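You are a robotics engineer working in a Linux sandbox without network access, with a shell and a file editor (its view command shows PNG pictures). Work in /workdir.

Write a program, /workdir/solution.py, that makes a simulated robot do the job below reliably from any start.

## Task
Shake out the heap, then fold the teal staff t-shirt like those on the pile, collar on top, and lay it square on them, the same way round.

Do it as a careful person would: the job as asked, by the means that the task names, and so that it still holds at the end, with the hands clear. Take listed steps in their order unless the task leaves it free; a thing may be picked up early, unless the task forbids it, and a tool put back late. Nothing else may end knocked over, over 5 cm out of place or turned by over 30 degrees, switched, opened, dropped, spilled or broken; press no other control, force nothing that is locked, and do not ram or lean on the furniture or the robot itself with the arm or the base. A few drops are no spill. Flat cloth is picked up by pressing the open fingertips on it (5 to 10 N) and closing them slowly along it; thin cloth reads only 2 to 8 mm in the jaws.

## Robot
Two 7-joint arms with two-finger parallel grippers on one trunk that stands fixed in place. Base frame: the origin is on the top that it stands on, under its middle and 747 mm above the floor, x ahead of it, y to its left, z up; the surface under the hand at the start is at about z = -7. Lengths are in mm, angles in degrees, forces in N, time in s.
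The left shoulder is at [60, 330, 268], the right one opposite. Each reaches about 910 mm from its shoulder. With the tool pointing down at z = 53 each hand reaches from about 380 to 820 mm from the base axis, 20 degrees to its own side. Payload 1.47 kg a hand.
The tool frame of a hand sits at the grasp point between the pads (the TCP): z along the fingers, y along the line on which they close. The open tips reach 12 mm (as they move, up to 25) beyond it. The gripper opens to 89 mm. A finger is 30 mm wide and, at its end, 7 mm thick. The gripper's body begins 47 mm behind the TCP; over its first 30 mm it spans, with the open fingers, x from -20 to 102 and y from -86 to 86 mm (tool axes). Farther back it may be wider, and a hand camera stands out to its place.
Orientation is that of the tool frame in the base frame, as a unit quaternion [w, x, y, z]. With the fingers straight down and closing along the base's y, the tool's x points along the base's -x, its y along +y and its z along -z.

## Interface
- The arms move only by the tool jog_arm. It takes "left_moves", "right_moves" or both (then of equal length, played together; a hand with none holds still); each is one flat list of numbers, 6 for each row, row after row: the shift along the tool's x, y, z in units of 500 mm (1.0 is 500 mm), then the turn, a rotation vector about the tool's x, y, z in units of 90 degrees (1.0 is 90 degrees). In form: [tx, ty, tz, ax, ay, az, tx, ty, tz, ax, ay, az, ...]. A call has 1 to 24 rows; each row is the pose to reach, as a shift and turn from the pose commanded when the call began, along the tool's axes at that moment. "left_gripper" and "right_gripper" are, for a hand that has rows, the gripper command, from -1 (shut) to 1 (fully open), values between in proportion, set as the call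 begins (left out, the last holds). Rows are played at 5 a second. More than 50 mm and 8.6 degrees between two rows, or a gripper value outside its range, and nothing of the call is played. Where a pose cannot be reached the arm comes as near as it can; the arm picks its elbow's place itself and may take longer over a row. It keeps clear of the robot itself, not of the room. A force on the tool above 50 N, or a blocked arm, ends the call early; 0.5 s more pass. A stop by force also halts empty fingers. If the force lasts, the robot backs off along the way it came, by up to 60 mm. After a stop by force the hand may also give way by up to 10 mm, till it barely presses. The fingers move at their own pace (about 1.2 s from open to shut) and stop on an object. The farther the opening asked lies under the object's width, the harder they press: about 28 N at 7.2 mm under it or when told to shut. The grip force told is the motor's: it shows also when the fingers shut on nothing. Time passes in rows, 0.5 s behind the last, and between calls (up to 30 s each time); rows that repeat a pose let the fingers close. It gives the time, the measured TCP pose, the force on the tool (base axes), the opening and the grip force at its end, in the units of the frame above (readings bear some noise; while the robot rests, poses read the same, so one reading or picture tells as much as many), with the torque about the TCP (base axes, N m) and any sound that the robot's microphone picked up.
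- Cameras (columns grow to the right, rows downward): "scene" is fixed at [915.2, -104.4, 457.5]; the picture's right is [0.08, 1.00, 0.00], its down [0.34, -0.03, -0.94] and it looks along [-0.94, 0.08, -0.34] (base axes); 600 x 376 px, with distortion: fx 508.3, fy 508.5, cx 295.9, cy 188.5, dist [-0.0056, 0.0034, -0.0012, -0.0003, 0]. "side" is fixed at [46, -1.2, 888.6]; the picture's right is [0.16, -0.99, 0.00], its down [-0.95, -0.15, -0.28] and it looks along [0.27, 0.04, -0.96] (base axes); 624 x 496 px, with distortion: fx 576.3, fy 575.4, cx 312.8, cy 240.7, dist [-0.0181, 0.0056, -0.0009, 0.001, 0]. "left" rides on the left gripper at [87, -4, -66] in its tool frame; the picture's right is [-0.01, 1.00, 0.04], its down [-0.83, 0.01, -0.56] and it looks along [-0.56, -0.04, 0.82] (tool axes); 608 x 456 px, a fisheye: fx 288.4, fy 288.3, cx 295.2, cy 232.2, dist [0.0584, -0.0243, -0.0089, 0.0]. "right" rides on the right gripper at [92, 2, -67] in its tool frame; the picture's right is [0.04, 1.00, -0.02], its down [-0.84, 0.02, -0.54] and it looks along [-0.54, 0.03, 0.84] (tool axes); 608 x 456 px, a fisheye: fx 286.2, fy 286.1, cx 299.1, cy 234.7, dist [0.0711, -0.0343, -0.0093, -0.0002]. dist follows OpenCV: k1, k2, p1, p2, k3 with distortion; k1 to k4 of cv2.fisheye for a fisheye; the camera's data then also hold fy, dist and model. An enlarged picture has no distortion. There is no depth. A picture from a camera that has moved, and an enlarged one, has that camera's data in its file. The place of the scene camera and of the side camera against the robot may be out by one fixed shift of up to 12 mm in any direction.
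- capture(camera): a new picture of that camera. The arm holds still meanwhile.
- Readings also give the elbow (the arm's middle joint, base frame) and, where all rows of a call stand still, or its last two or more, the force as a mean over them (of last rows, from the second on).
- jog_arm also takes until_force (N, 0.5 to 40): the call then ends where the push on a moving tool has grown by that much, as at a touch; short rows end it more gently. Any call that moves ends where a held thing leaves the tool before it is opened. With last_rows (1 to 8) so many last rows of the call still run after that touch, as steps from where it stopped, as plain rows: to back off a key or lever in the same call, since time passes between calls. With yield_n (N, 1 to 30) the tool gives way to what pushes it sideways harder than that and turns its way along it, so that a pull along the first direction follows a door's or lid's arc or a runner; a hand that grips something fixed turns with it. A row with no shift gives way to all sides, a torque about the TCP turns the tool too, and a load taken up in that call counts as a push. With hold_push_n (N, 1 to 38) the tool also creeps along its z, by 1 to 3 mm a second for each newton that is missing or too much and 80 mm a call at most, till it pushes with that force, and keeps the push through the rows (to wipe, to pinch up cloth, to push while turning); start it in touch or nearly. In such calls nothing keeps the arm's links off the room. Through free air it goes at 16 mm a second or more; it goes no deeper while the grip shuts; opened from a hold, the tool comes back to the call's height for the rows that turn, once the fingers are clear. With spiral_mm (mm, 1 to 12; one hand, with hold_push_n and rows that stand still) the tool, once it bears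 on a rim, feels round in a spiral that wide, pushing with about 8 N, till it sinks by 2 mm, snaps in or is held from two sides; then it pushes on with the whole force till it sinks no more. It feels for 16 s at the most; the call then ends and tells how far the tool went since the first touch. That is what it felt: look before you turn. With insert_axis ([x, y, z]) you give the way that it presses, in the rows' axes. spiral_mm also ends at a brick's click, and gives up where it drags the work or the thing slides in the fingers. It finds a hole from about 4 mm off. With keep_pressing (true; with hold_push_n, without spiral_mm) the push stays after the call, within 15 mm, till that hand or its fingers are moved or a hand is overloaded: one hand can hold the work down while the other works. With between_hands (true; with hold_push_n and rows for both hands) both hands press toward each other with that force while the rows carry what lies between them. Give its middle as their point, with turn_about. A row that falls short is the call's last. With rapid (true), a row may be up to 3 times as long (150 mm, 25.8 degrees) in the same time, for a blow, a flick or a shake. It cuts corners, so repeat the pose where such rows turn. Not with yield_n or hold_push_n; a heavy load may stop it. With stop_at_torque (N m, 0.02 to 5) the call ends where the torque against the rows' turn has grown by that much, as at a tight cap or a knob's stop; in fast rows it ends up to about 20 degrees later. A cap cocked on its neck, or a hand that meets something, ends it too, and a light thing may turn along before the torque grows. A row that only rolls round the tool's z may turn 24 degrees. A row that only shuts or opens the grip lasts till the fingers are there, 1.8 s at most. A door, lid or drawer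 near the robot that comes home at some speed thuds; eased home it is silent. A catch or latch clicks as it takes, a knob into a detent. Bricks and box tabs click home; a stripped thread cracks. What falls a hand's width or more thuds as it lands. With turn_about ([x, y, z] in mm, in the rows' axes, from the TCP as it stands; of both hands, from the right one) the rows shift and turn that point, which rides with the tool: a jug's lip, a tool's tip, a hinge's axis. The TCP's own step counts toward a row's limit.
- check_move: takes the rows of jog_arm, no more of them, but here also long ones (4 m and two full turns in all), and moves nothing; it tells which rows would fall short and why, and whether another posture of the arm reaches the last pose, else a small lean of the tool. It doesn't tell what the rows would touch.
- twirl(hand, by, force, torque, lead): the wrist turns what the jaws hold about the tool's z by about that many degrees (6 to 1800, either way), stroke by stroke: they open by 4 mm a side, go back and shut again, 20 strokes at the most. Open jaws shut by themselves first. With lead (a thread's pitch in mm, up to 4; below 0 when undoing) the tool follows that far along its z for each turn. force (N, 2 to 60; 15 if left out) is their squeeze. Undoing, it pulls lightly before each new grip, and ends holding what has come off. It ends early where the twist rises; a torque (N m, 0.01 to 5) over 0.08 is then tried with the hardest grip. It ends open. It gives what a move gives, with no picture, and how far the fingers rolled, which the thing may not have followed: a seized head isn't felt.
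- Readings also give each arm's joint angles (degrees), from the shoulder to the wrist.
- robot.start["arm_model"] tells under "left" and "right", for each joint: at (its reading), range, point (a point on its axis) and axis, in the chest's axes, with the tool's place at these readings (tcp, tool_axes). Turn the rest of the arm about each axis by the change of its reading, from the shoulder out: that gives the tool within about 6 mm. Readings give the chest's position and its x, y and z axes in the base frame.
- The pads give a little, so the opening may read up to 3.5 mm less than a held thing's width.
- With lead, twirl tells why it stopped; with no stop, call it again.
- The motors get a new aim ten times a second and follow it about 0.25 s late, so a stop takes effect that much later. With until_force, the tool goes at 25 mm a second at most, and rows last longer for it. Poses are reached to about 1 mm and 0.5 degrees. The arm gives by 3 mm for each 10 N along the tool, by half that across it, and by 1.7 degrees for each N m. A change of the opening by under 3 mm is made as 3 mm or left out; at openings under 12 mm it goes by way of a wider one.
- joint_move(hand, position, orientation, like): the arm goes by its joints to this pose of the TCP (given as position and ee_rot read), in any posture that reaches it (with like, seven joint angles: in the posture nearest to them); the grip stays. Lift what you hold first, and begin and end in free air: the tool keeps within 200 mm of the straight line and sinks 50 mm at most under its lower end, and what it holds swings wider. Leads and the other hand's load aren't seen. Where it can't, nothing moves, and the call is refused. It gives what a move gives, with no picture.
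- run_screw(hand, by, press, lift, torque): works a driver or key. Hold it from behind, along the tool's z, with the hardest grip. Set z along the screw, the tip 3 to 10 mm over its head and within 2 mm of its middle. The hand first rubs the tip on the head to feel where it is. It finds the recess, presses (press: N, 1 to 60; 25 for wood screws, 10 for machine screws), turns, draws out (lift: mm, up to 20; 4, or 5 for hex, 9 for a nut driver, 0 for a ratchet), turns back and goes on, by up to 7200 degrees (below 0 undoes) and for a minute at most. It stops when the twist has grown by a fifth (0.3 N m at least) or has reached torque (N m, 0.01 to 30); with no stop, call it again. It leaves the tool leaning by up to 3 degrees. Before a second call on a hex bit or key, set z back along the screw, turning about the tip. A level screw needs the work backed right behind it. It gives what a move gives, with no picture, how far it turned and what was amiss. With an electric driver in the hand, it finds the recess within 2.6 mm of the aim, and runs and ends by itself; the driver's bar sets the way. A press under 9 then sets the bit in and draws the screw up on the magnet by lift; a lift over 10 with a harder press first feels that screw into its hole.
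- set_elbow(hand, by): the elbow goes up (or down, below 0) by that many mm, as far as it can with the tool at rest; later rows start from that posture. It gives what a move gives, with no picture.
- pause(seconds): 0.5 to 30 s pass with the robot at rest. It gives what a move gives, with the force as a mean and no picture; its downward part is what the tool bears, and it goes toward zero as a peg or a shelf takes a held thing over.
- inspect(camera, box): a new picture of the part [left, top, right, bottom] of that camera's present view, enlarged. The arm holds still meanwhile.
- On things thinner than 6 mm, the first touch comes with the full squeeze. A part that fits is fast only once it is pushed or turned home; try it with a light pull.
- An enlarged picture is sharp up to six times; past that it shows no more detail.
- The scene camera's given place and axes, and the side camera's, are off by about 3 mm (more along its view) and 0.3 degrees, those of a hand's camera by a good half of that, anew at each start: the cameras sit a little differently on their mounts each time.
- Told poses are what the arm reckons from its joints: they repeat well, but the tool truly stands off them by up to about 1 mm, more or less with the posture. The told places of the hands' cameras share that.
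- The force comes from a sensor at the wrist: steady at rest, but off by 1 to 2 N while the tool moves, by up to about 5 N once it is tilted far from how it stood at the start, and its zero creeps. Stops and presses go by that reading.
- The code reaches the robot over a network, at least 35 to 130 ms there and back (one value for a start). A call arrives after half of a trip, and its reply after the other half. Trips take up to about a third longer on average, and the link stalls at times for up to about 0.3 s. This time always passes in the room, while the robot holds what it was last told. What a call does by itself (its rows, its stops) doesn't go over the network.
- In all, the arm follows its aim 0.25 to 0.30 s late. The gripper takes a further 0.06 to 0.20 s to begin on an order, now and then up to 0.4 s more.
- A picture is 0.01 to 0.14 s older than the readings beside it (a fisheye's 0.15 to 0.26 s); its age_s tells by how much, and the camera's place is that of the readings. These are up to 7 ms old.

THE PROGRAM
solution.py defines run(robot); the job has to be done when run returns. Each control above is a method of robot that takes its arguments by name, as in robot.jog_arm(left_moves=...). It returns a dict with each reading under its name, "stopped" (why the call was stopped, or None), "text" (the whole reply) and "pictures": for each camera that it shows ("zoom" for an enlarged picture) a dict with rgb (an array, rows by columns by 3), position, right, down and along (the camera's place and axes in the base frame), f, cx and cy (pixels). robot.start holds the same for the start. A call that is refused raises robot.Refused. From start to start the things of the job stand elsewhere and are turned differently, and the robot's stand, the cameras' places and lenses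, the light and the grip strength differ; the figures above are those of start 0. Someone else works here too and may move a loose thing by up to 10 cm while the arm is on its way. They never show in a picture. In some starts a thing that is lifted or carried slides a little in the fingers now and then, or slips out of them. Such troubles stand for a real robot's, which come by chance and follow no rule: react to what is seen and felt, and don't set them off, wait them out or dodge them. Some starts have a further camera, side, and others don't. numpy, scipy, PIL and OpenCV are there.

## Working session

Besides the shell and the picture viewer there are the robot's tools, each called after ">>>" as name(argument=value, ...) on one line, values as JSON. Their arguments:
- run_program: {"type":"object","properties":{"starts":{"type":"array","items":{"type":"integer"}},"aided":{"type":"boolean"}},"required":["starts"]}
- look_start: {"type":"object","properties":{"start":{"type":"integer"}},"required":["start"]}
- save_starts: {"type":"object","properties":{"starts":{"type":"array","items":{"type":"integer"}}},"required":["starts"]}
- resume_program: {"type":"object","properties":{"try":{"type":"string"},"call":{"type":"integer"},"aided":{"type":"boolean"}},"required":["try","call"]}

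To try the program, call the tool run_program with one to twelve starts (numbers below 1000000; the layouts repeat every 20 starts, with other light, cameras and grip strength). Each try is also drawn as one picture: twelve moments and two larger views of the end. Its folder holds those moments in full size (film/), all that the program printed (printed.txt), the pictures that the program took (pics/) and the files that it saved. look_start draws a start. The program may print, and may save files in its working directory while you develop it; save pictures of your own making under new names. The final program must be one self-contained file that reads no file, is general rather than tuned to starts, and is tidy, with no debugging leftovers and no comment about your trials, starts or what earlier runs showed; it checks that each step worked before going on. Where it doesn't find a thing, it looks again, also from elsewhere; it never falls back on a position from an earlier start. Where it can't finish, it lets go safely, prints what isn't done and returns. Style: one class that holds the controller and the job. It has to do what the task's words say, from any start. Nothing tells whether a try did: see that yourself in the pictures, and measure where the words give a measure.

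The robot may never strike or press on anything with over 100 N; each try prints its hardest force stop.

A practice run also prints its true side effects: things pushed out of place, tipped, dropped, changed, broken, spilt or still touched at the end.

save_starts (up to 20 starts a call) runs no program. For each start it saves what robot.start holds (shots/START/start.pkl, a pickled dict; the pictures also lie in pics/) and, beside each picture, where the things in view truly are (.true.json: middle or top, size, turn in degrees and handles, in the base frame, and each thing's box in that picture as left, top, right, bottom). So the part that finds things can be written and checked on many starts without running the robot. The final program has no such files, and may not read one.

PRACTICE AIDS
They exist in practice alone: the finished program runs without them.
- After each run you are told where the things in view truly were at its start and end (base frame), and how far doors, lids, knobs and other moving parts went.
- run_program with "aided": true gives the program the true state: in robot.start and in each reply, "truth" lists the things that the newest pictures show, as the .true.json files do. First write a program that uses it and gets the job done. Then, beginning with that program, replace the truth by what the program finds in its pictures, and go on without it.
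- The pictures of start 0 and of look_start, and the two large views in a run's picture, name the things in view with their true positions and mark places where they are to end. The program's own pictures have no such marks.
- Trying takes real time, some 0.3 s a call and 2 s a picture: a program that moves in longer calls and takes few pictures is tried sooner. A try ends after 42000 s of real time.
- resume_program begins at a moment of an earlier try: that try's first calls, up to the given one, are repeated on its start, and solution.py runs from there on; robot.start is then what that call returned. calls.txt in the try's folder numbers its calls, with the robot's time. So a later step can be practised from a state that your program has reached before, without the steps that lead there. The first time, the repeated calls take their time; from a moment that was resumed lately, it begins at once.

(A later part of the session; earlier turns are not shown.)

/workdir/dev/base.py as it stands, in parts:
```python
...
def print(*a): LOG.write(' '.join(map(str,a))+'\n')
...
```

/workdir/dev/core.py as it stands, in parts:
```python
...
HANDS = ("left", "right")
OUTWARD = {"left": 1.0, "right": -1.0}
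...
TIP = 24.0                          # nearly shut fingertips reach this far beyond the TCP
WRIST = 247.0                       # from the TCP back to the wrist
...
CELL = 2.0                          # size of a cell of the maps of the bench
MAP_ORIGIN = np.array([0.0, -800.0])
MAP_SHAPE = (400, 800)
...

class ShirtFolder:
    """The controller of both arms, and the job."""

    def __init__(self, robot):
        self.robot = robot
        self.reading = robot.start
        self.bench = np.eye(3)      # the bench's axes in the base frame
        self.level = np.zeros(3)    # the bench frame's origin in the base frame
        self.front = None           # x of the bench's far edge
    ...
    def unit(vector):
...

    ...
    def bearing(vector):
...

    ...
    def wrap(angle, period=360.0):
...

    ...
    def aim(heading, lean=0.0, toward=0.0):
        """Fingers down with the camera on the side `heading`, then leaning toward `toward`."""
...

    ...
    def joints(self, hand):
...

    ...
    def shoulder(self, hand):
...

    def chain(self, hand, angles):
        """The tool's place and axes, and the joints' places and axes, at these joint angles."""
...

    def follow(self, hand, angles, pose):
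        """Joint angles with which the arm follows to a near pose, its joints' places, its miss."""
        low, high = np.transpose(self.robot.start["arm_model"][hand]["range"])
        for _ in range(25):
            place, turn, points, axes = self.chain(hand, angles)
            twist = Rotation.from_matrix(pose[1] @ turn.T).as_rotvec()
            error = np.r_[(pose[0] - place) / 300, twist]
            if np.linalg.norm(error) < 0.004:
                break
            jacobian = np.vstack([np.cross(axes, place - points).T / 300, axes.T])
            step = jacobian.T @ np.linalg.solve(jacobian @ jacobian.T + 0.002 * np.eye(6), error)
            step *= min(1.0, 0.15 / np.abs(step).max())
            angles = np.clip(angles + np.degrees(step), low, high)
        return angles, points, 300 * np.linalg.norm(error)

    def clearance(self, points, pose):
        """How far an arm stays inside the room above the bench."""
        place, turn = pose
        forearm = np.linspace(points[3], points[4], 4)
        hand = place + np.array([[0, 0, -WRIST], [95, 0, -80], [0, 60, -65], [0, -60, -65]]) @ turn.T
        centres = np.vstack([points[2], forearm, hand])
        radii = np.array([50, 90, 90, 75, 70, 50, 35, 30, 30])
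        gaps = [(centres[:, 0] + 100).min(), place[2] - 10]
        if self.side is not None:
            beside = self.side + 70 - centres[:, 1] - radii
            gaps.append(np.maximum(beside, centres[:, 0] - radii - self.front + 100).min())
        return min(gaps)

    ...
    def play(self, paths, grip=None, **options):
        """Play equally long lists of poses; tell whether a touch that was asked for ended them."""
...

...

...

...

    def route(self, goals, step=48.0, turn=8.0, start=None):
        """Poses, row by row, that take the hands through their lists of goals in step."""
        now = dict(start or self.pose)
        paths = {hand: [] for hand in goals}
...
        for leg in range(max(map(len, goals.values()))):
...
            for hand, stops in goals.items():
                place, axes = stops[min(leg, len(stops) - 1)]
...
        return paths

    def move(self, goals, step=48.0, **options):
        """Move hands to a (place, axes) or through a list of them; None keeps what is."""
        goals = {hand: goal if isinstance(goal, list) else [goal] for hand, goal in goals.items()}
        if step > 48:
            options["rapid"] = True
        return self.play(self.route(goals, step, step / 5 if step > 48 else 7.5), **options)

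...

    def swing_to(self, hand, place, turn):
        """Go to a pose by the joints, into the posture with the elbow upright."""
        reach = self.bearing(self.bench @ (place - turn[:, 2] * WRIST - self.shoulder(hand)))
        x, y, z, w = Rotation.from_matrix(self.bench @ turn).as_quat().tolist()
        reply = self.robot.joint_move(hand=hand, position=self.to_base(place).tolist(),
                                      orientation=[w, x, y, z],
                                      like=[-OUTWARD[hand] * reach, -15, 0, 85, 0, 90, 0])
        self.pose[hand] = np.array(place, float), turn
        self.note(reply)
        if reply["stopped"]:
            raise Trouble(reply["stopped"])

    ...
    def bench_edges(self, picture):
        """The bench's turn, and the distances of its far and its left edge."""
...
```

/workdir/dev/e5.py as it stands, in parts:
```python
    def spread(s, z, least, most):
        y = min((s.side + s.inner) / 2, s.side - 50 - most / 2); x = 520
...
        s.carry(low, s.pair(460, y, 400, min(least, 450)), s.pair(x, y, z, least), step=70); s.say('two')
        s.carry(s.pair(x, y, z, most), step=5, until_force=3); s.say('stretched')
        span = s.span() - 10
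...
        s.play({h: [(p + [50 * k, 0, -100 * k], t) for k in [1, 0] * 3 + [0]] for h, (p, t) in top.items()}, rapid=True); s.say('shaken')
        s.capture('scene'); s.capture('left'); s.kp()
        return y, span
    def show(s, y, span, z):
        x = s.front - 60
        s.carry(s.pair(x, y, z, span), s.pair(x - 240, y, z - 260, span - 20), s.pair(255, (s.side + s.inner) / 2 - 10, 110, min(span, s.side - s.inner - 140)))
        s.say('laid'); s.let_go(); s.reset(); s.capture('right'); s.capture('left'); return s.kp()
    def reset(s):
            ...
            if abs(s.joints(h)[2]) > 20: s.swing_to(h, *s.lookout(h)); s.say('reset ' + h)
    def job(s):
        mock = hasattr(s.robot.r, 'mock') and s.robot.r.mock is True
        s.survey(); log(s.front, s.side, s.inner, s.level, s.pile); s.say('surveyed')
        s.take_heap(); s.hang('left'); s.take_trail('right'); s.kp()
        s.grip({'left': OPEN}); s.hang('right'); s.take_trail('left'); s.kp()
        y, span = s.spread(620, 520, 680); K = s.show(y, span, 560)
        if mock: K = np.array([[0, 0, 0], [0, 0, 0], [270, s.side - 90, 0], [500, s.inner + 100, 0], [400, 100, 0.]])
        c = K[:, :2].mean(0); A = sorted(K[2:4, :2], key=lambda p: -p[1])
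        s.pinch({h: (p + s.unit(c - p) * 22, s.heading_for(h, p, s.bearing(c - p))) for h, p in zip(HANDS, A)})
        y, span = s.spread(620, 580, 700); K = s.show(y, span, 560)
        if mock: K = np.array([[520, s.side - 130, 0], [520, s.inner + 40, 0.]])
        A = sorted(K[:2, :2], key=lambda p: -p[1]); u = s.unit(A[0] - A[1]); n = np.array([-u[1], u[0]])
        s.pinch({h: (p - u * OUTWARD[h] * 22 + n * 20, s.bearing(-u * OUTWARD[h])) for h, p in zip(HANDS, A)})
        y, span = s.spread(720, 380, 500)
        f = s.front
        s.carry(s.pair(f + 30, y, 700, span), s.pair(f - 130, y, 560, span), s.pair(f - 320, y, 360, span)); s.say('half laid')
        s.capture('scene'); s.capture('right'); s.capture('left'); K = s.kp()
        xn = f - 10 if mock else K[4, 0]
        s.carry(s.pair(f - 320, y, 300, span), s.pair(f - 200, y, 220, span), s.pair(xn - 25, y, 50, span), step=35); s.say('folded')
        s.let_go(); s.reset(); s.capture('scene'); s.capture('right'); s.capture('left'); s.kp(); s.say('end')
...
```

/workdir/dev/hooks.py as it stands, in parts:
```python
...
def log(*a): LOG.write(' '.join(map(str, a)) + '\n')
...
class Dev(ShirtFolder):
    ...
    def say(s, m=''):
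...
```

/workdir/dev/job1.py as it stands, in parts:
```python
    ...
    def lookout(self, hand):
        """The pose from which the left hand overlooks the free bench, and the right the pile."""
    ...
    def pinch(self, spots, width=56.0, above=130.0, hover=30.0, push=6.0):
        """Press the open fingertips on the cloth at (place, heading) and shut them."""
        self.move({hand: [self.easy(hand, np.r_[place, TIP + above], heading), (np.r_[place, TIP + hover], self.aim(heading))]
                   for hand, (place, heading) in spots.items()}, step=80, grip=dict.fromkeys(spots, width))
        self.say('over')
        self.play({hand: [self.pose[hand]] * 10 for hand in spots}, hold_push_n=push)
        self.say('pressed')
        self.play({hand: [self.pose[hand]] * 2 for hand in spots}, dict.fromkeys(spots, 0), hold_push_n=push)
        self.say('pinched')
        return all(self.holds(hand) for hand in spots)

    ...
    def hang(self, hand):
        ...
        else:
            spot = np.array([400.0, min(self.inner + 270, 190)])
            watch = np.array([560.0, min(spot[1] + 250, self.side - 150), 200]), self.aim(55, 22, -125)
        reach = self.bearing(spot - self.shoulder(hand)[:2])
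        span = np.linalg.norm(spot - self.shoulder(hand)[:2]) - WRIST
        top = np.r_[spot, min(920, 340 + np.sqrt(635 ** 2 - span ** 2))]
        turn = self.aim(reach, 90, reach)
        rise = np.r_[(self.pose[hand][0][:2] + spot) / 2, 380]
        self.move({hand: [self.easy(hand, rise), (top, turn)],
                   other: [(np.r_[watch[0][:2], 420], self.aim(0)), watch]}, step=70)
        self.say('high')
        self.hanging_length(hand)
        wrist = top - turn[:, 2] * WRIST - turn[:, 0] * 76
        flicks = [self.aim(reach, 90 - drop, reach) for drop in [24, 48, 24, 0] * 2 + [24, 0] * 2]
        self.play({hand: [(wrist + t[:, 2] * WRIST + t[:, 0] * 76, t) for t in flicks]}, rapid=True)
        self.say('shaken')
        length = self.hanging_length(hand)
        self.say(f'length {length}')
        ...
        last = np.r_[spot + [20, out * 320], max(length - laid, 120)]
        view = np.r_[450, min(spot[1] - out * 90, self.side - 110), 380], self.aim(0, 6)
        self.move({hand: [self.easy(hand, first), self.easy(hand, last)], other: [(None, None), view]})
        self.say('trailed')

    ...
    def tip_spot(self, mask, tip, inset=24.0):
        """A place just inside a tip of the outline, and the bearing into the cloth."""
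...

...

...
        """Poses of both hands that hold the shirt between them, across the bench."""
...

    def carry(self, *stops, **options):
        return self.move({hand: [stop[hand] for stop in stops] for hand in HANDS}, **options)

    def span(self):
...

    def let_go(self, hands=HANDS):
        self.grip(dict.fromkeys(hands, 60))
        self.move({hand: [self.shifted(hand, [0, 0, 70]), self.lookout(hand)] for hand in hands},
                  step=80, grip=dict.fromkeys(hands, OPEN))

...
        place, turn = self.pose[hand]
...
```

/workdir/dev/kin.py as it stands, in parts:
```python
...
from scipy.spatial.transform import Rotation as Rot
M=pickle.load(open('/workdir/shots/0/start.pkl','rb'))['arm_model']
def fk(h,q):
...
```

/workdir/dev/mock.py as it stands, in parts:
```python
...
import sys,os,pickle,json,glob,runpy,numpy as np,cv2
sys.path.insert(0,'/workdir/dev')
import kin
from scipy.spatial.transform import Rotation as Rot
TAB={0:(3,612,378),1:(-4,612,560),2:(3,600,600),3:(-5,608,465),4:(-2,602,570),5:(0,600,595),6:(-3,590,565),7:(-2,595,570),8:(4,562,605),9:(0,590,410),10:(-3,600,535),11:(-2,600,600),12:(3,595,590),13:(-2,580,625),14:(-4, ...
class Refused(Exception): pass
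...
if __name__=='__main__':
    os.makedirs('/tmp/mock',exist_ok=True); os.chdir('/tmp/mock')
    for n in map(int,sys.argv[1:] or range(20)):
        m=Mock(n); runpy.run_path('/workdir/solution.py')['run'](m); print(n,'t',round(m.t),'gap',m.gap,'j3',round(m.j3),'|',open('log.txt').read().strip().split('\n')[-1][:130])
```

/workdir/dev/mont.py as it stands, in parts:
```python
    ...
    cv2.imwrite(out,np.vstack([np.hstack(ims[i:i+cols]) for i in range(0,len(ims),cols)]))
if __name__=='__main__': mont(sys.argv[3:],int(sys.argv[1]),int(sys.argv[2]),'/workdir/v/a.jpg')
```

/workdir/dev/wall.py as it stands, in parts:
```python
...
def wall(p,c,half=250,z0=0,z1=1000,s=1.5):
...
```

```bash
cd /workdir; python3 - <<'EOF'
s=open('dev/core.py').read()
a=s.index('    def route('); b=s.index('    def move(')
s=s[:a]+'''    def tilt(self, hand, places):
        """The least lean of the hand that keeps the wrist in reach and the elbow off the wall."""
        offsets = np.atleast_2d(places) - self.shoulder(hand)
        reach = np.hypot(offsets[:, :1], offsets[:, 1:2])
        leans = np.radians(np.arange(-50.0, 96.0))
        out = reach - WRIST * np.sin(leans) - WRIST_OFFSET * np.cos(leans)
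        up = offsets[:, 2:] + WRIST * np.cos(leans) - WRIST_OFFSET * np.sin(leans)
        far = np.hypot(out, up)
        bend = (UPPER_ARM ** 2 + far ** 2 - FOREARM ** 2) / (2 * UPPER_ARM * far)
        backward = np.degrees(np.arctan2(up, out) + np.arccos(np.clip(bend, -1, 1))) - 100
        cost = np.degrees(np.abs(leans)) + 4 * np.maximum(backward, 0) + 6 * np.maximum(far - 622, 0)
        weights = np.exp(cost.min(axis=1, keepdims=True) - cost)
        lean = weights @ leans / weights.sum(axis=1)
        return Rotation.from_rotvec(self.unit(np.cross(offsets, [0, 0, 1])) * lean[:, None]).as_matrix()

    def easy(self, hand, place, heading=None):
        """The pose at a place that is easiest for the arm, by default with the camera outermost."""
        place = np.array(place, float)
        if heading is None:
            heading = self.bearing(place - self.shoulder(hand))
        return place, self.tilt(hand, place)[0] @ self.aim(heading)

    def between(self, hand, start, goal, shares):
        """Poses along the straight line between two, leaning on the way as the arm needs it."""
        headings, rests = [], []
        for place, turn in (start, goal):
            upright = self.tilt(hand, place)[0].T @ turn
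            reach = self.bearing(place - self.shoulder(hand))
            headings.append(reach + self.wrap(self.bearing(upright[:, 0]) - reach))
            rests.append(self.aim(headings[-1]).T @ upright)
        shares = shares[:, None]
        places = start[0] + (goal[0] - start[0]) * shares
        twist = Rotation.from_matrix(rests[0].T @ rests[1]).as_rotvec()
        turns = Rotation.from_euler("z", headings[0] + (headings[1] - headings[0]) * shares, degrees=True)
        return places, (self.tilt(hand, places) @ turns.as_matrix() @ self.aim(0) @ rests[0]
                        @ Rotation.from_rotvec(twist * shares).as_matrix())

    def route(self, goals, step=48.0, turn=8.0, start=None):
        """Poses, row by row, that take the hands through their lists of goals in step."""
        now = dict(start or self.pose)
        paths = {hand: [] for hand in goals}
        fine = np.linspace(0, 1, 81)
        for leg in range(max(map(len, goals.values()))):
            ends, rows = {}, np.full(len(fine) - 1, 1e-6)
            for hand, stops in goals.items():
                place, axes = stops[min(leg, len(stops) - 1)]
                ends[hand] = (now[hand][0] if place is None else np.array(place, float),
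                              now[hand][1] if axes is None else axes)
                places, turns = self.between(hand, now[hand], ends[hand], fine)
                twists = Rotation.from_matrix(turns[1:] @ turns[:-1].transpose(0, 2, 1)).magnitude()
                shifts = np.linalg.norm(np.diff(places, axis=0), axis=1)
                rows = np.max([rows, shifts / step, np.degrees(twists) / turn], axis=0)
            rows = np.r_[0, np.cumsum(rows)]
            shares = np.interp(np.linspace(0, rows[-1], int(np.ceil(rows[-1])) + 1)[1:], rows, fine)
            for hand, end in ends.items():
                paths[hand] += list(zip(*self.between(hand, now[hand], end, shares)))
            now.update(ends)
        return paths

'''+s[b:]
s=s.replace("CELL = 2.0 ","WRIST_OFFSET = 76.0                 # from the wrist across to the hand's axis\nUPPER_ARM, FOREARM = 298.0, 351.0\nCELL = 2.0 ")
s=s.replace("centres[:, 0] + 85","centres[:, 0] + 100").replace("self.side + 55 -","self.side + 70 -").replace("[50, 95, 95, 75, 75, 50, 35, 30, 30]","[50, 90, 90, 75, 70, 50, 35, 30, 30]")
s=s.replace("max(8.0, step / 6)","step / 5 if step > 48 else 7.5")
open('dev/core.py','w').write(s)
s=open('dev/job1.py').read()
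s=s.replace("[(np.r_[place, TIP + above], self.aim(heading)), (np.r_[place, TIP + hover], None)]","[self.easy(hand, np.r_[place, TIP + above], heading), (np.r_[place, TIP + hover], self.aim(heading))]")
s=s.replace("[(rise, self.aim(reach, 10, reach)), (top, turn)]","[self.easy(hand, rise), (top, turn)]")
a=s.index("        def turn_at"); b=s.index("        view = np.r_[450")
s=s[:a]+s[b:]
s=s.replace("[(first, turn_at(first)), (last, turn_at(last))]","[self.easy(hand, first), self.easy(hand, last)]")
a=s.index("    def pair("); b=s.index("    def carry")
s=s[:a]+'''    def pair(self, x, y, z, span):
        """Poses of both hands that hold the shirt between them, across the bench."""
        return {hand: self.easy(hand, [x, y + out * span / 2, z], -90 * out) for hand, out in OUTWARD.items()}

'''+s[b:]
s=s.replace("[(self.pose[hand][0] + [0, 0, 70], None), self.lookout(hand)]","[self.shifted(hand, [0, 0, 70]), self.lookout(hand)]")
s+='''
    def shifted(self, hand, shift):
        """The hand's pose moved by so much, with the lean that the new place needs."""
        place, turn = self.pose[hand]
        now, then = self.tilt(hand, [place, place + shift])
        return place + shift, then @ now.T @ turn
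'''
open('dev/job1.py','w').write(s)
s=open('dev/e5.py').read()
s=s.replace("low = {h: (np.r_[s.pose[h][0][:2], max(s.pose[h][0][2], 150)], None) for h in HANDS}","low = {h: s.shifted(h, [0, 0, max(0, 120 - s.pose[h][0][2])]) for h in HANDS}")
s=s.replace("""        lean = np.interp(z, [380, 720], [0, 62])
        seq = [s.pair(x + dx, y, z + dz, span, lean) for dx, dz in [(50, -100), (0, 0)] * 3 + [(0, 0)]]
        s.play({h: [q[h] for q in seq] for h in HANDS}, rapid=True)""","""        top = s.pair(x, y, z, span)
        s.play({h: [(p + [50 * k, 0, -100 * k], t) for k in [1, 0] * 3 + [0]] for h, (p, t) in top.items()}, rapid=True)""")
s=s.replace(", span, 30)",", span)").replace(", span, -10)",", span)").replace(", span, 25)",", span)")
open('dev/e5.py','w').write(s)
EOF
cat > dev/off.py <<'EOF'
"""offline use of the class: S=get(); S,p,K=pk(path)"""
import sys,os,pickle,runpy,glob,numpy as np,cv2,json
sys.path.insert(0,'/workdir/dev')
os.makedirs('/tmp/mock',exist_ok=True); _d=os.getcwd(); os.chdir('/tmp/mock'); G={}; exec(compile(open('/workdir/solution.py').read(),'/workdir/solution.py','exec'),G); os.chdir(_d)
np.set_printoptions(precision=1,suppress=True,linewidth=200)
class R: 
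    Refused=Exception
    start=pickle.load(open('/workdir/shots/0/start.pkl','rb'))
def get(): return G['ShirtFolder'](R)
def load(path):
    p={k:np.array(v) if isinstance(v,list) else v for k,v in json.load(open(path[:-4]+'.json')).items()}; p['rgb']=cv2.imread(path)[...,::-1].copy(); return p
def pk(path):
    d=pickle.load(open(path,'rb')); S=get(); S.__dict__.update(d['state']); p=d['pic']; p['rgb']=cv2.imdecode(p['rgb'],1); return S,p,d['K']
def cell(P): return tuple(int(round(v)) for v in ((np.array(P)[:2]-G['MAP_ORIGIN'])/G['CELL'])[::-1])
def bright(im,g=.7): return (255*(im/255.)**g).astype(np.uint8)
def crop(S,im,K=None,title='',y0=None,w=880):
    y1=S.side+40 if y0 is None else y0+w; c1=min(800,cell([0,y1])[0]); o=im[50:345,c1-w//2:c1][::-1,::-1].copy()
    if K is not None:
        for k,n in zip(K,'HhSsN'):
            c=cell(k); cv2.circle(o,(c1-1-c[0],344-c[1]),1,(255,0,0),-1); cv2.putText(o,n,(c1-c[0]+2,344-c[1]),0,.35,(255,255,0))
    cv2.putText(o,title,(2,11),0,.4,(255,255,255)); return o
def sheet(ims,cols,k=1):
    ims=list(ims)
    while len(ims)%cols: ims.append(ims[0]*0)
    o=np.vstack([np.hstack(ims[i:i+cols]) for i in range(0,len(ims),cols)])[...,::-1]
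    cv2.imwrite('/workdir/v/a.jpg',cv2.resize(o,None,fx=k,fy=k,interpolation=cv2.INTER_AREA if k<1 else cv2.INTER_CUBIC))
EOF
cat dev/core.py dev/job1.py dev/hooks.py dev/e5.py > solution.py; python3 - <<'EOF'
import sys; sys.path.insert(0,'dev')
from off import *
S=get()
for n in (0,7,9,12): print(n,np.array(S.bench_edges(load(f'runs/004_start{n}/pics/004_left.png'))))
EOF
time python3 dev/mock.py 0 2 3 7 8 9 13 16 | cut -c1-130
```

```text
0 [  2.4 610.  382. ]
7 [ -2.4 606.  586. ]
9 [  1.6 602.  392. ]
12 [  3.6 596.  592. ]
0 t 68 gap (71, 38) j3 27 | [#40 2s t=68] Trouble('the left arm has no room at [267. 268.  99.]') L[450,93,490] F[0.0,0.0,0.0] o89
2 t 61 gap (24, 28) j3 58 | [#35 1s t=61] Trouble('the left arm has no room at [270. 527. 173.]') L[520,547,620] F[0.0,0.0,0.0] o3
3 t 118 gap (24, 41) j3 48 | [#72 3s t=118] end L[450,181,490] F[0.0,0.0,0.0] o89 R[450,-288,490] F[0.0,0.0,0.0] o89
7 t 125 gap (18, 28) j3 53 | [#74 3s t=125] end L[450,273,490] F[0.0,0.0,0.0] o89 R[450,-184,490] F[0.0,0.0,0.0] o89
8 t 45 gap (79, 9) j3 35 | [#27 1s t=45] Trouble('the left arm has no room at [212. 244. 114.]') L[450,280,380] F[0.0,0.0,0.0] o89
9 t 70 gap (51, 18) j3 33 | [#41 2s t=70] Trouble('the left arm has no room at [267. 298.  99.]') L[450,78,490] F[0.0,0.0,0.0] o89
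13 t 60 gap (9, 28) j3 52 | [#35 1s t=60] Trouble('the left arm has no room at [280. 561. 300.]') L[520,571,620] F[0.0,0.0,0.0] o3
16 t 124 gap (38, 28) j3 67 | [#74 3s t=124] end L[450,297,490] F[0.0,0.0,0.0] o89 R[450,-220,490] F[0.0,0.0,0.0] o89
real	0m15.199s
user	0m14.226s
sys	0m1.194s
```

```bash
cd /workdir; sed -i 's/0:(3,612,378)/0:(2.4,610,384)/; s/7:(-2,595,570)/7:(-2.4,606,586)/; s/9:(0,590,410)/9:(1.6,602,392)/' dev/mock.py; Q=1 python3 dev/mock.py 13 | tr -d ' ' | cut -c1-150 | awk 'NR>3' | uniq -s3; Q=1 python3 dev/mock.py 0 | tr -d ' ' | tail -5|cut -c1-150
```

```text
9(118,9)([330,136,45],[23,-4,13,157,2,27,-14])([443,-205,481],[11,-13,7,89,0,98,20])
10(118,9)([330,136,45],[23,-4,13,157,2,27,-14])([443,-205,481],[11,-13,7,89,0,98,20])
12(118,9)([423,76,911],[20,-16,10,68,10,38,-5])([461,-256,251],[-2,-12,-5,131,37,69,69])
14(118,9)([423,76,911],[19,-16,10,68,10,38,-5])([461,-256,251],[-2,-12,-5,131,37,69,69])
16(118,9)([454,395,671],[2,-10,-8,59,-3,101,2])([450,-15,371],[21,1,20,93,-5,81,44])
18(118,9)([454,395,671],[2,-10,-8,59,-3,101,2])([263,105,45],[37,21,28,126,-17,36,-8])
22(69,22)([575,420,191],[-3,27,-16,87,19,86,29])([406,176,850],[33,10,29,54,-11,27,6])
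24(69,22)([575,420,191],[-3,27,-16,87,19,86,29])([406,176,850],[29,10,33,54,-13,27,6])
26(69,22)([459,264,371],[16,-19,-5,114,-2,79,9])([415,-145,620],[8,-5,17,58,2,109,-2])
28(9,28)([275,277,45],[25,-29,-16,178,-15,30,-70])([415,-145,620],[8,-5,17,58,2,109,-2])
31(9,28)([537,478,611],[23,3,-43,58,3,94,-111])([519,-42,611],[10,4,25,60,-3,84,-55])
32(9,28)([540,558,611],[16,6,-47,58,6,87,-120])([516,-122,611],[5,1,21,60,-1,92,-63])
33(9,28)([540,553,611],[21,5,-52,59,6,87,-120])([516,-117,611],[4,2,22,59,-1,92,-62])
13t60gap(9,28)j352|[#351st=60]Trouble('theleftarmhasnoroomat[280.561.300.]')L[520,571,620]F[0.0,0.0,0.0]o3R[520,-99,620]F[0.0,0.0,0.
21(87,9)([430,257,669],[17,-11,-4,59,-2,105,1])([285,-128,47],[37,-9,5,163,2,27,-50])
22(87,9)([550,257,193],[11,16,-12,103,22,75,48])([396,95,895],[35,1,17,54,-1,35,0])
24(87,9)([550,257,193],[11,16,-12,103,22,75,48])([396,95,895],[33,1,19,54,-1,35,1])
26(87,9)([443,187,373],[24,-18,-2,113,-3,80,25])([430,-223,623],[17,-6,-1,58,0,112,0])
0t47gap(87,9)j325|[#271st=47]Trouble('theleftarmhasnoroomat[364.101.267.]')L[450,169,380]F[0.0,0.0,0.0]o89R[420,-241,630]F[0.0,0.0,
```

```bash
cd /workdir; grep -B1 elbow runs/006_start12/log.txt | cut -c1-120
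```

```text
[95s t=129.0] after hold l:[614, 360, 521] F[0.0, 0.4, 0.1] o88.8 q[-6, -15, 8, 108, -27, 41, 74] r:[770, -366, 450] F[0
[95s t=129.9] elbow l:[614, 360, 521] F[-0.1, 0.4, 0.1] o88.8 q[-6, -15, 8, 108, -27, 41, 74] r:[770, -366, 450] F[-0.1,
--
[169s t=232.7] after hold l:[526, 410, 416] F[-0.1, 0.3, -0.3] o88.8 q[-32, 32, 47, 47, 158, -94, -175] r:[399, -268, 43
[169s t=233.6] elbow l:[526, 410, 416] F[-0.1, 0.3, -0.2] o88.8 q[-32, 32, 47, 47, 158, -94, -175] r:[399, -268, 431] F[
```

```bash
cd /workdir; python3 - <<'EOF'
s=open('dev/core.py').read()
s=s.replace("def follow(self, hand, angles, pose):","def follow(self, hand, angles, pose, free=1.0):").replace("for _ in range(25):","for _ in range(40):").replace("axes.T])\n","axes.T]) * free\n")
a=s.index('    def swing_to('); b=s.index("        x, y, z, w = Rotation.from_matrix(self.bench @ turn)")
s=s[:a]+'''    def upright(self, hand, pose):
        """Joint angles for a pose with the upper arm untwisted, so that the elbow stands upright."""
        place, turn = pose
        reach = self.bearing(self.bench @ (place - turn[:, 2] * WRIST - self.shoulder(hand)))
        angles = np.array([-OUTWARD[hand] * reach, 0, 0, 90, 0, 70, 0])
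        for step in zip(*self.between(hand, self.chain(hand, angles)[:2], pose, np.linspace(0, 1, 5))):
            angles = self.follow(hand, angles, step, np.arange(7) != 2)[0]
        return angles

    def untwist(self, hands=HANDS, allowed=22.0):
        """Bring elbows that have drifted sideways upright again; the hands stay where they are."""
        for hand in hands:
            if abs(self.joints(hand)[2]) > allowed:
                halfway = (self.joints(hand) + self.upright(hand, self.pose[hand])) / 2
                if np.linalg.norm(self.chain(hand, halfway)[0] - self.pose[hand][0]) < 25:
                    self.swing_to(hand, *self.pose[hand])

    def swing_to(self, hand, place, turn):
        """Go to a pose by the joints, into the posture with the elbow upright."""
'''+s[b:]
s=s.replace("like=[-OUTWARD[hand] * reach, -15, 0, 85, 0, 90, 0])","like=self.upright(hand, (place, turn)).tolist())")
open('dev/core.py','w').write(s)
s=open('dev/e5.py').read()
s=s.replace("s.reset()","s.untwist()").replace("        span = s.span() - 10\n","        span = s.span() - 10; s.untwist(['left']); s.say('untwisted'); log(s.joints('left'), s.joints('right'))\n")
s=s.replace("""    def job(s):
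""","""    def tip_spot(s, mask, tip):
        if s.mock and s.pose['left'][0][2] > 520: return np.array([420, s.inner + 110]), 90
        if s.mock and s.pose['right'][0][2] > 520: return np.array([400, min(190, s.inner + 270)]), -90
        return super().tip_spot(mask, tip)
    def job(s):
""").replace("mock = hasattr(s.robot.r, 'mock') and s.robot.r.mock is True","s.mock = mock = type(s.robot.r).__name__ == 'Mock'").replace("s.side - s.inner - 140","s.side - s.inner - 150").replace("s.pair(255, (s.side + s.inner) / 2 - 10","s.pair(265, (s.side + s.inner) / 2 - 15")
open('dev/e5.py','w').write(s)
EOF
cat dev/core.py dev/job1.py dev/hooks.py dev/e5.py > solution.py; python3 dev/mock.py  | cut -c1-110
```

```text
0 t 74 gap (78, 22) j3 38 | [#42 2s t=74] Trouble('the left arm has no room at [393. 151. 386.]') L[450,96,490
1 t 130 gap (45, 43) j3 68 | [#77 3s t=130] end L[450,242,490] F[0.0,0.0,0.0] o89 R[450,-259,490] F[0.0,0.0,0.
2 t 134 gap (40, 44) j3 55 | [#78 2s t=134] end L[450,294,490] F[0.0,0.0,0.0] o89 R[450,-206,490] F[0.0,0.0,0.
3 t 118 gap (24, 41) j3 44 | [#72 2s t=118] end L[450,181,490] F[0.0,0.0,0.0] o89 R[450,-288,490] F[0.0,0.0,0.
4 t 133 gap (39, 44) j3 50 | [#78 2s t=133] end L[450,274,490] F[0.0,0.0,0.0] o89 R[450,-204,490] F[0.0,0.0,0.
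5 t 133 gap (47, 44) j3 50 | [#78 3s t=133] end L[450,277,490] F[0.0,0.0,0.0] o89 R[450,-216,490] F[0.0,0.0,0.
6 t 92 gap (40, 43) j3 60 | [#51 2s t=92] Trouble('the right arm has no room at [ 284. -111.  243.]') L[520,50
7 t 134 gap (51, 44) j3 46 | [#78 3s t=134] end L[450,283,490] F[0.0,0.0,0.0] o89 R[450,-179,490] F[0.0,0.0,0.
8 t 133 gap (39, 44) j3 54 | [#78 3s t=133] end L[450,289,490] F[0.0,0.0,0.0] o89 R[450,-201,490] F[0.0,0.0,0.
9 t 71 gap (85, 38) j3 28 | [#41 2s t=71] Trouble('the left arm has no room at [267. 280.  99.]') L[450,62,490
10 t 91 gap (29, 43) j3 55 | [#51 2s t=91] Trouble('the right arm has no room at [285. -99. 216.]') L[520,483,
11 t 91 gap (57, 43) j3 56 | [#51 2s t=91] Trouble('the right arm has no room at [288. -89. 236.]') L[520,545,
12 t 133 gap (30, 44) j3 51 | [#78 3s t=133] end L[450,279,490] F[0.0,0.0,0.0] o89 R[450,-213,490] F[0.0,0.0,0
13 t 133 gap (71, 44) j3 51 | [#78 2s t=133] end L[450,303,490] F[0.0,0.0,0.0] o89 R[450,-189,490] F[0.0,0.0,0
14 t 132 gap (44, 43) j3 73 | [#77 2s t=132] end L[450,246,490] F[0.0,0.0,0.0] o89 R[450,-228,490] F[0.0,0.0,0
15 t 134 gap (42, 44) j3 49 | [#78 2s t=134] end L[450,277,490] F[0.0,0.0,0.0] o89 R[450,-209,490] F[0.0,0.0,0
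16 t 134 gap (42, 44) j3 59 | [#78 2s t=134] end L[450,297,490] F[0.0,0.0,0.0] o89 R[450,-220,490] F[0.0,0.0,0
17 t 90 gap (55, 43) j3 48 | [#51 2s t=90] Trouble('the right arm has no room at [275. -54. 174.]') L[520,533,
18 t 92 gap (35, 43) j3 53 | [#51 2s t=92] Trouble('the right arm has no room at [ 281. -109.  234.]') L[520,5
19 t 74 gap (70, 22) j3 38 | [#42 1s t=74] Trouble('the left arm has no room at [267. 344.  54.]') L[450,167,4
```

```bash
cd /workdir && ls -la . dev runs && wc -l dev/*.py
```

```text
.:
total 72
drwxr-xr-x  8 agent agent  4096 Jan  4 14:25 .
drwxr-xr-x 22 root  root   4096 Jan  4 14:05 ..
drwxr-xr-x  2 agent agent  4096 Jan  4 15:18 dev
drwxr-xr-x  2 agent agent  4096 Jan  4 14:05 pics
drwxr-xr-x 18 agent agent  4096 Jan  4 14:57 runs
drwxr-xr-x 22 agent agent  4096 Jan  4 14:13 shots
-rw-r--r--  1 agent agent 34490 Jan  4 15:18 solution.py
drwxr-xr-x  3 agent agent  4096 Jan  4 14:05 start0
drwxr-xr-x  2 agent agent  4096 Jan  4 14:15 v

dev:
total 100
drwxr-xr-x 2 agent agent  4096 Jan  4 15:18 .
drwxr-xr-x 8 agent agent  4096 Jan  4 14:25 ..
-rw-r--r-- 1 agent agent  5030 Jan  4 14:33 base.py
-rw-r--r-- 1 agent agent  2131 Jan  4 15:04 cam.py
-rw-r--r-- 1 agent agent 20345 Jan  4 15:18 core.py
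-rw-r--r-- 1 agent agent   998 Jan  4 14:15 e1.py
-rw-r--r-- 1 agent agent   834 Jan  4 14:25 e2.py
-rw-r--r-- 1 agent agent  2841 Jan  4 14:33 e3.py
-rw-r--r-- 1 agent agent  1434 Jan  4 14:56 e4.py
-rw-r--r-- 1 agent agent  3196 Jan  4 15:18 e5.py
-rw-r--r-- 1 agent agent  1898 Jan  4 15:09 hooks.py
-rw-r--r-- 1 agent agent  9051 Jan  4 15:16 job1.py
-rw-r--r-- 1 agent agent  1206 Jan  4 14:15 kin.py
-rw-r--r-- 1 agent agent  5302 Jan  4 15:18 mock.py
-rw-r--r-- 1 agent agent   703 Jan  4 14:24 mont.py
-rw-r--r-- 1 agent agent  1719 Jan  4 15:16 off.py
-rw-r--r-- 1 agent agent   500 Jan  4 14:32 wall.py

runs:
total 72
drwxr-xr-x 18 agent agent 4096 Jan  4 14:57 .
drwxr-xr-x  8 agent agent 4096 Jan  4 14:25 ..
drwxr-xr-x  3 agent agent 4096 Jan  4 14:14 002_start1
drwxr-xr-x  4 agent agent 4096 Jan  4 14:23 003_start2
drwxr-xr-x  4 agent agent 4096 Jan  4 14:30 004_start0
drwxr-xr-x  4 agent agent 4096 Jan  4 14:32 004_start12
drwxr-xr-x  4 agent agent 4096 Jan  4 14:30 004_start7
drwxr-xr-x  4 agent agent 4096 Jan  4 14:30 004_start9
drwxr-xr-x  4 agent agent 4096 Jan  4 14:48 005_start0
drwxr-xr-x  4 agent agent 4096 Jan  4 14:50 005_start12
drwxr-xr-x  4 agent agent 4096 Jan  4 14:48 005_start15
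drwxr-xr-x  4 agent agent 4096 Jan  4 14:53 005_start18
drwxr-xr-x  4 agent agent 4096 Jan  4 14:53 005_start19
drwxr-xr-x  4 agent agent 4096 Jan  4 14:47 005_start7
drwxr-xr-x  4 agent agent 4096 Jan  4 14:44 005_start8
drwxr-xr-x  4 agent agent 4096 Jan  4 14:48 005_start9
drwxr-xr-x  4 agent agent 4096 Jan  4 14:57 006_start0
drwxr-xr-x  4 agent agent 4096 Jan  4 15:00 006_start12
   90 dev/base.py
   44 dev/cam.py
  399 dev/core.py
   16 dev/e1.py
   13 dev/e2.py
   44 dev/e3.py
   25 dev/e4.py
   45 dev/e5.py
   35 dev/hooks.py
  166 dev/job1.py
   24 dev/kin.py
   68 dev/mock.py
   12 dev/mont.py
   26 dev/off.py
    8 dev/wall.py
 1015 total
```

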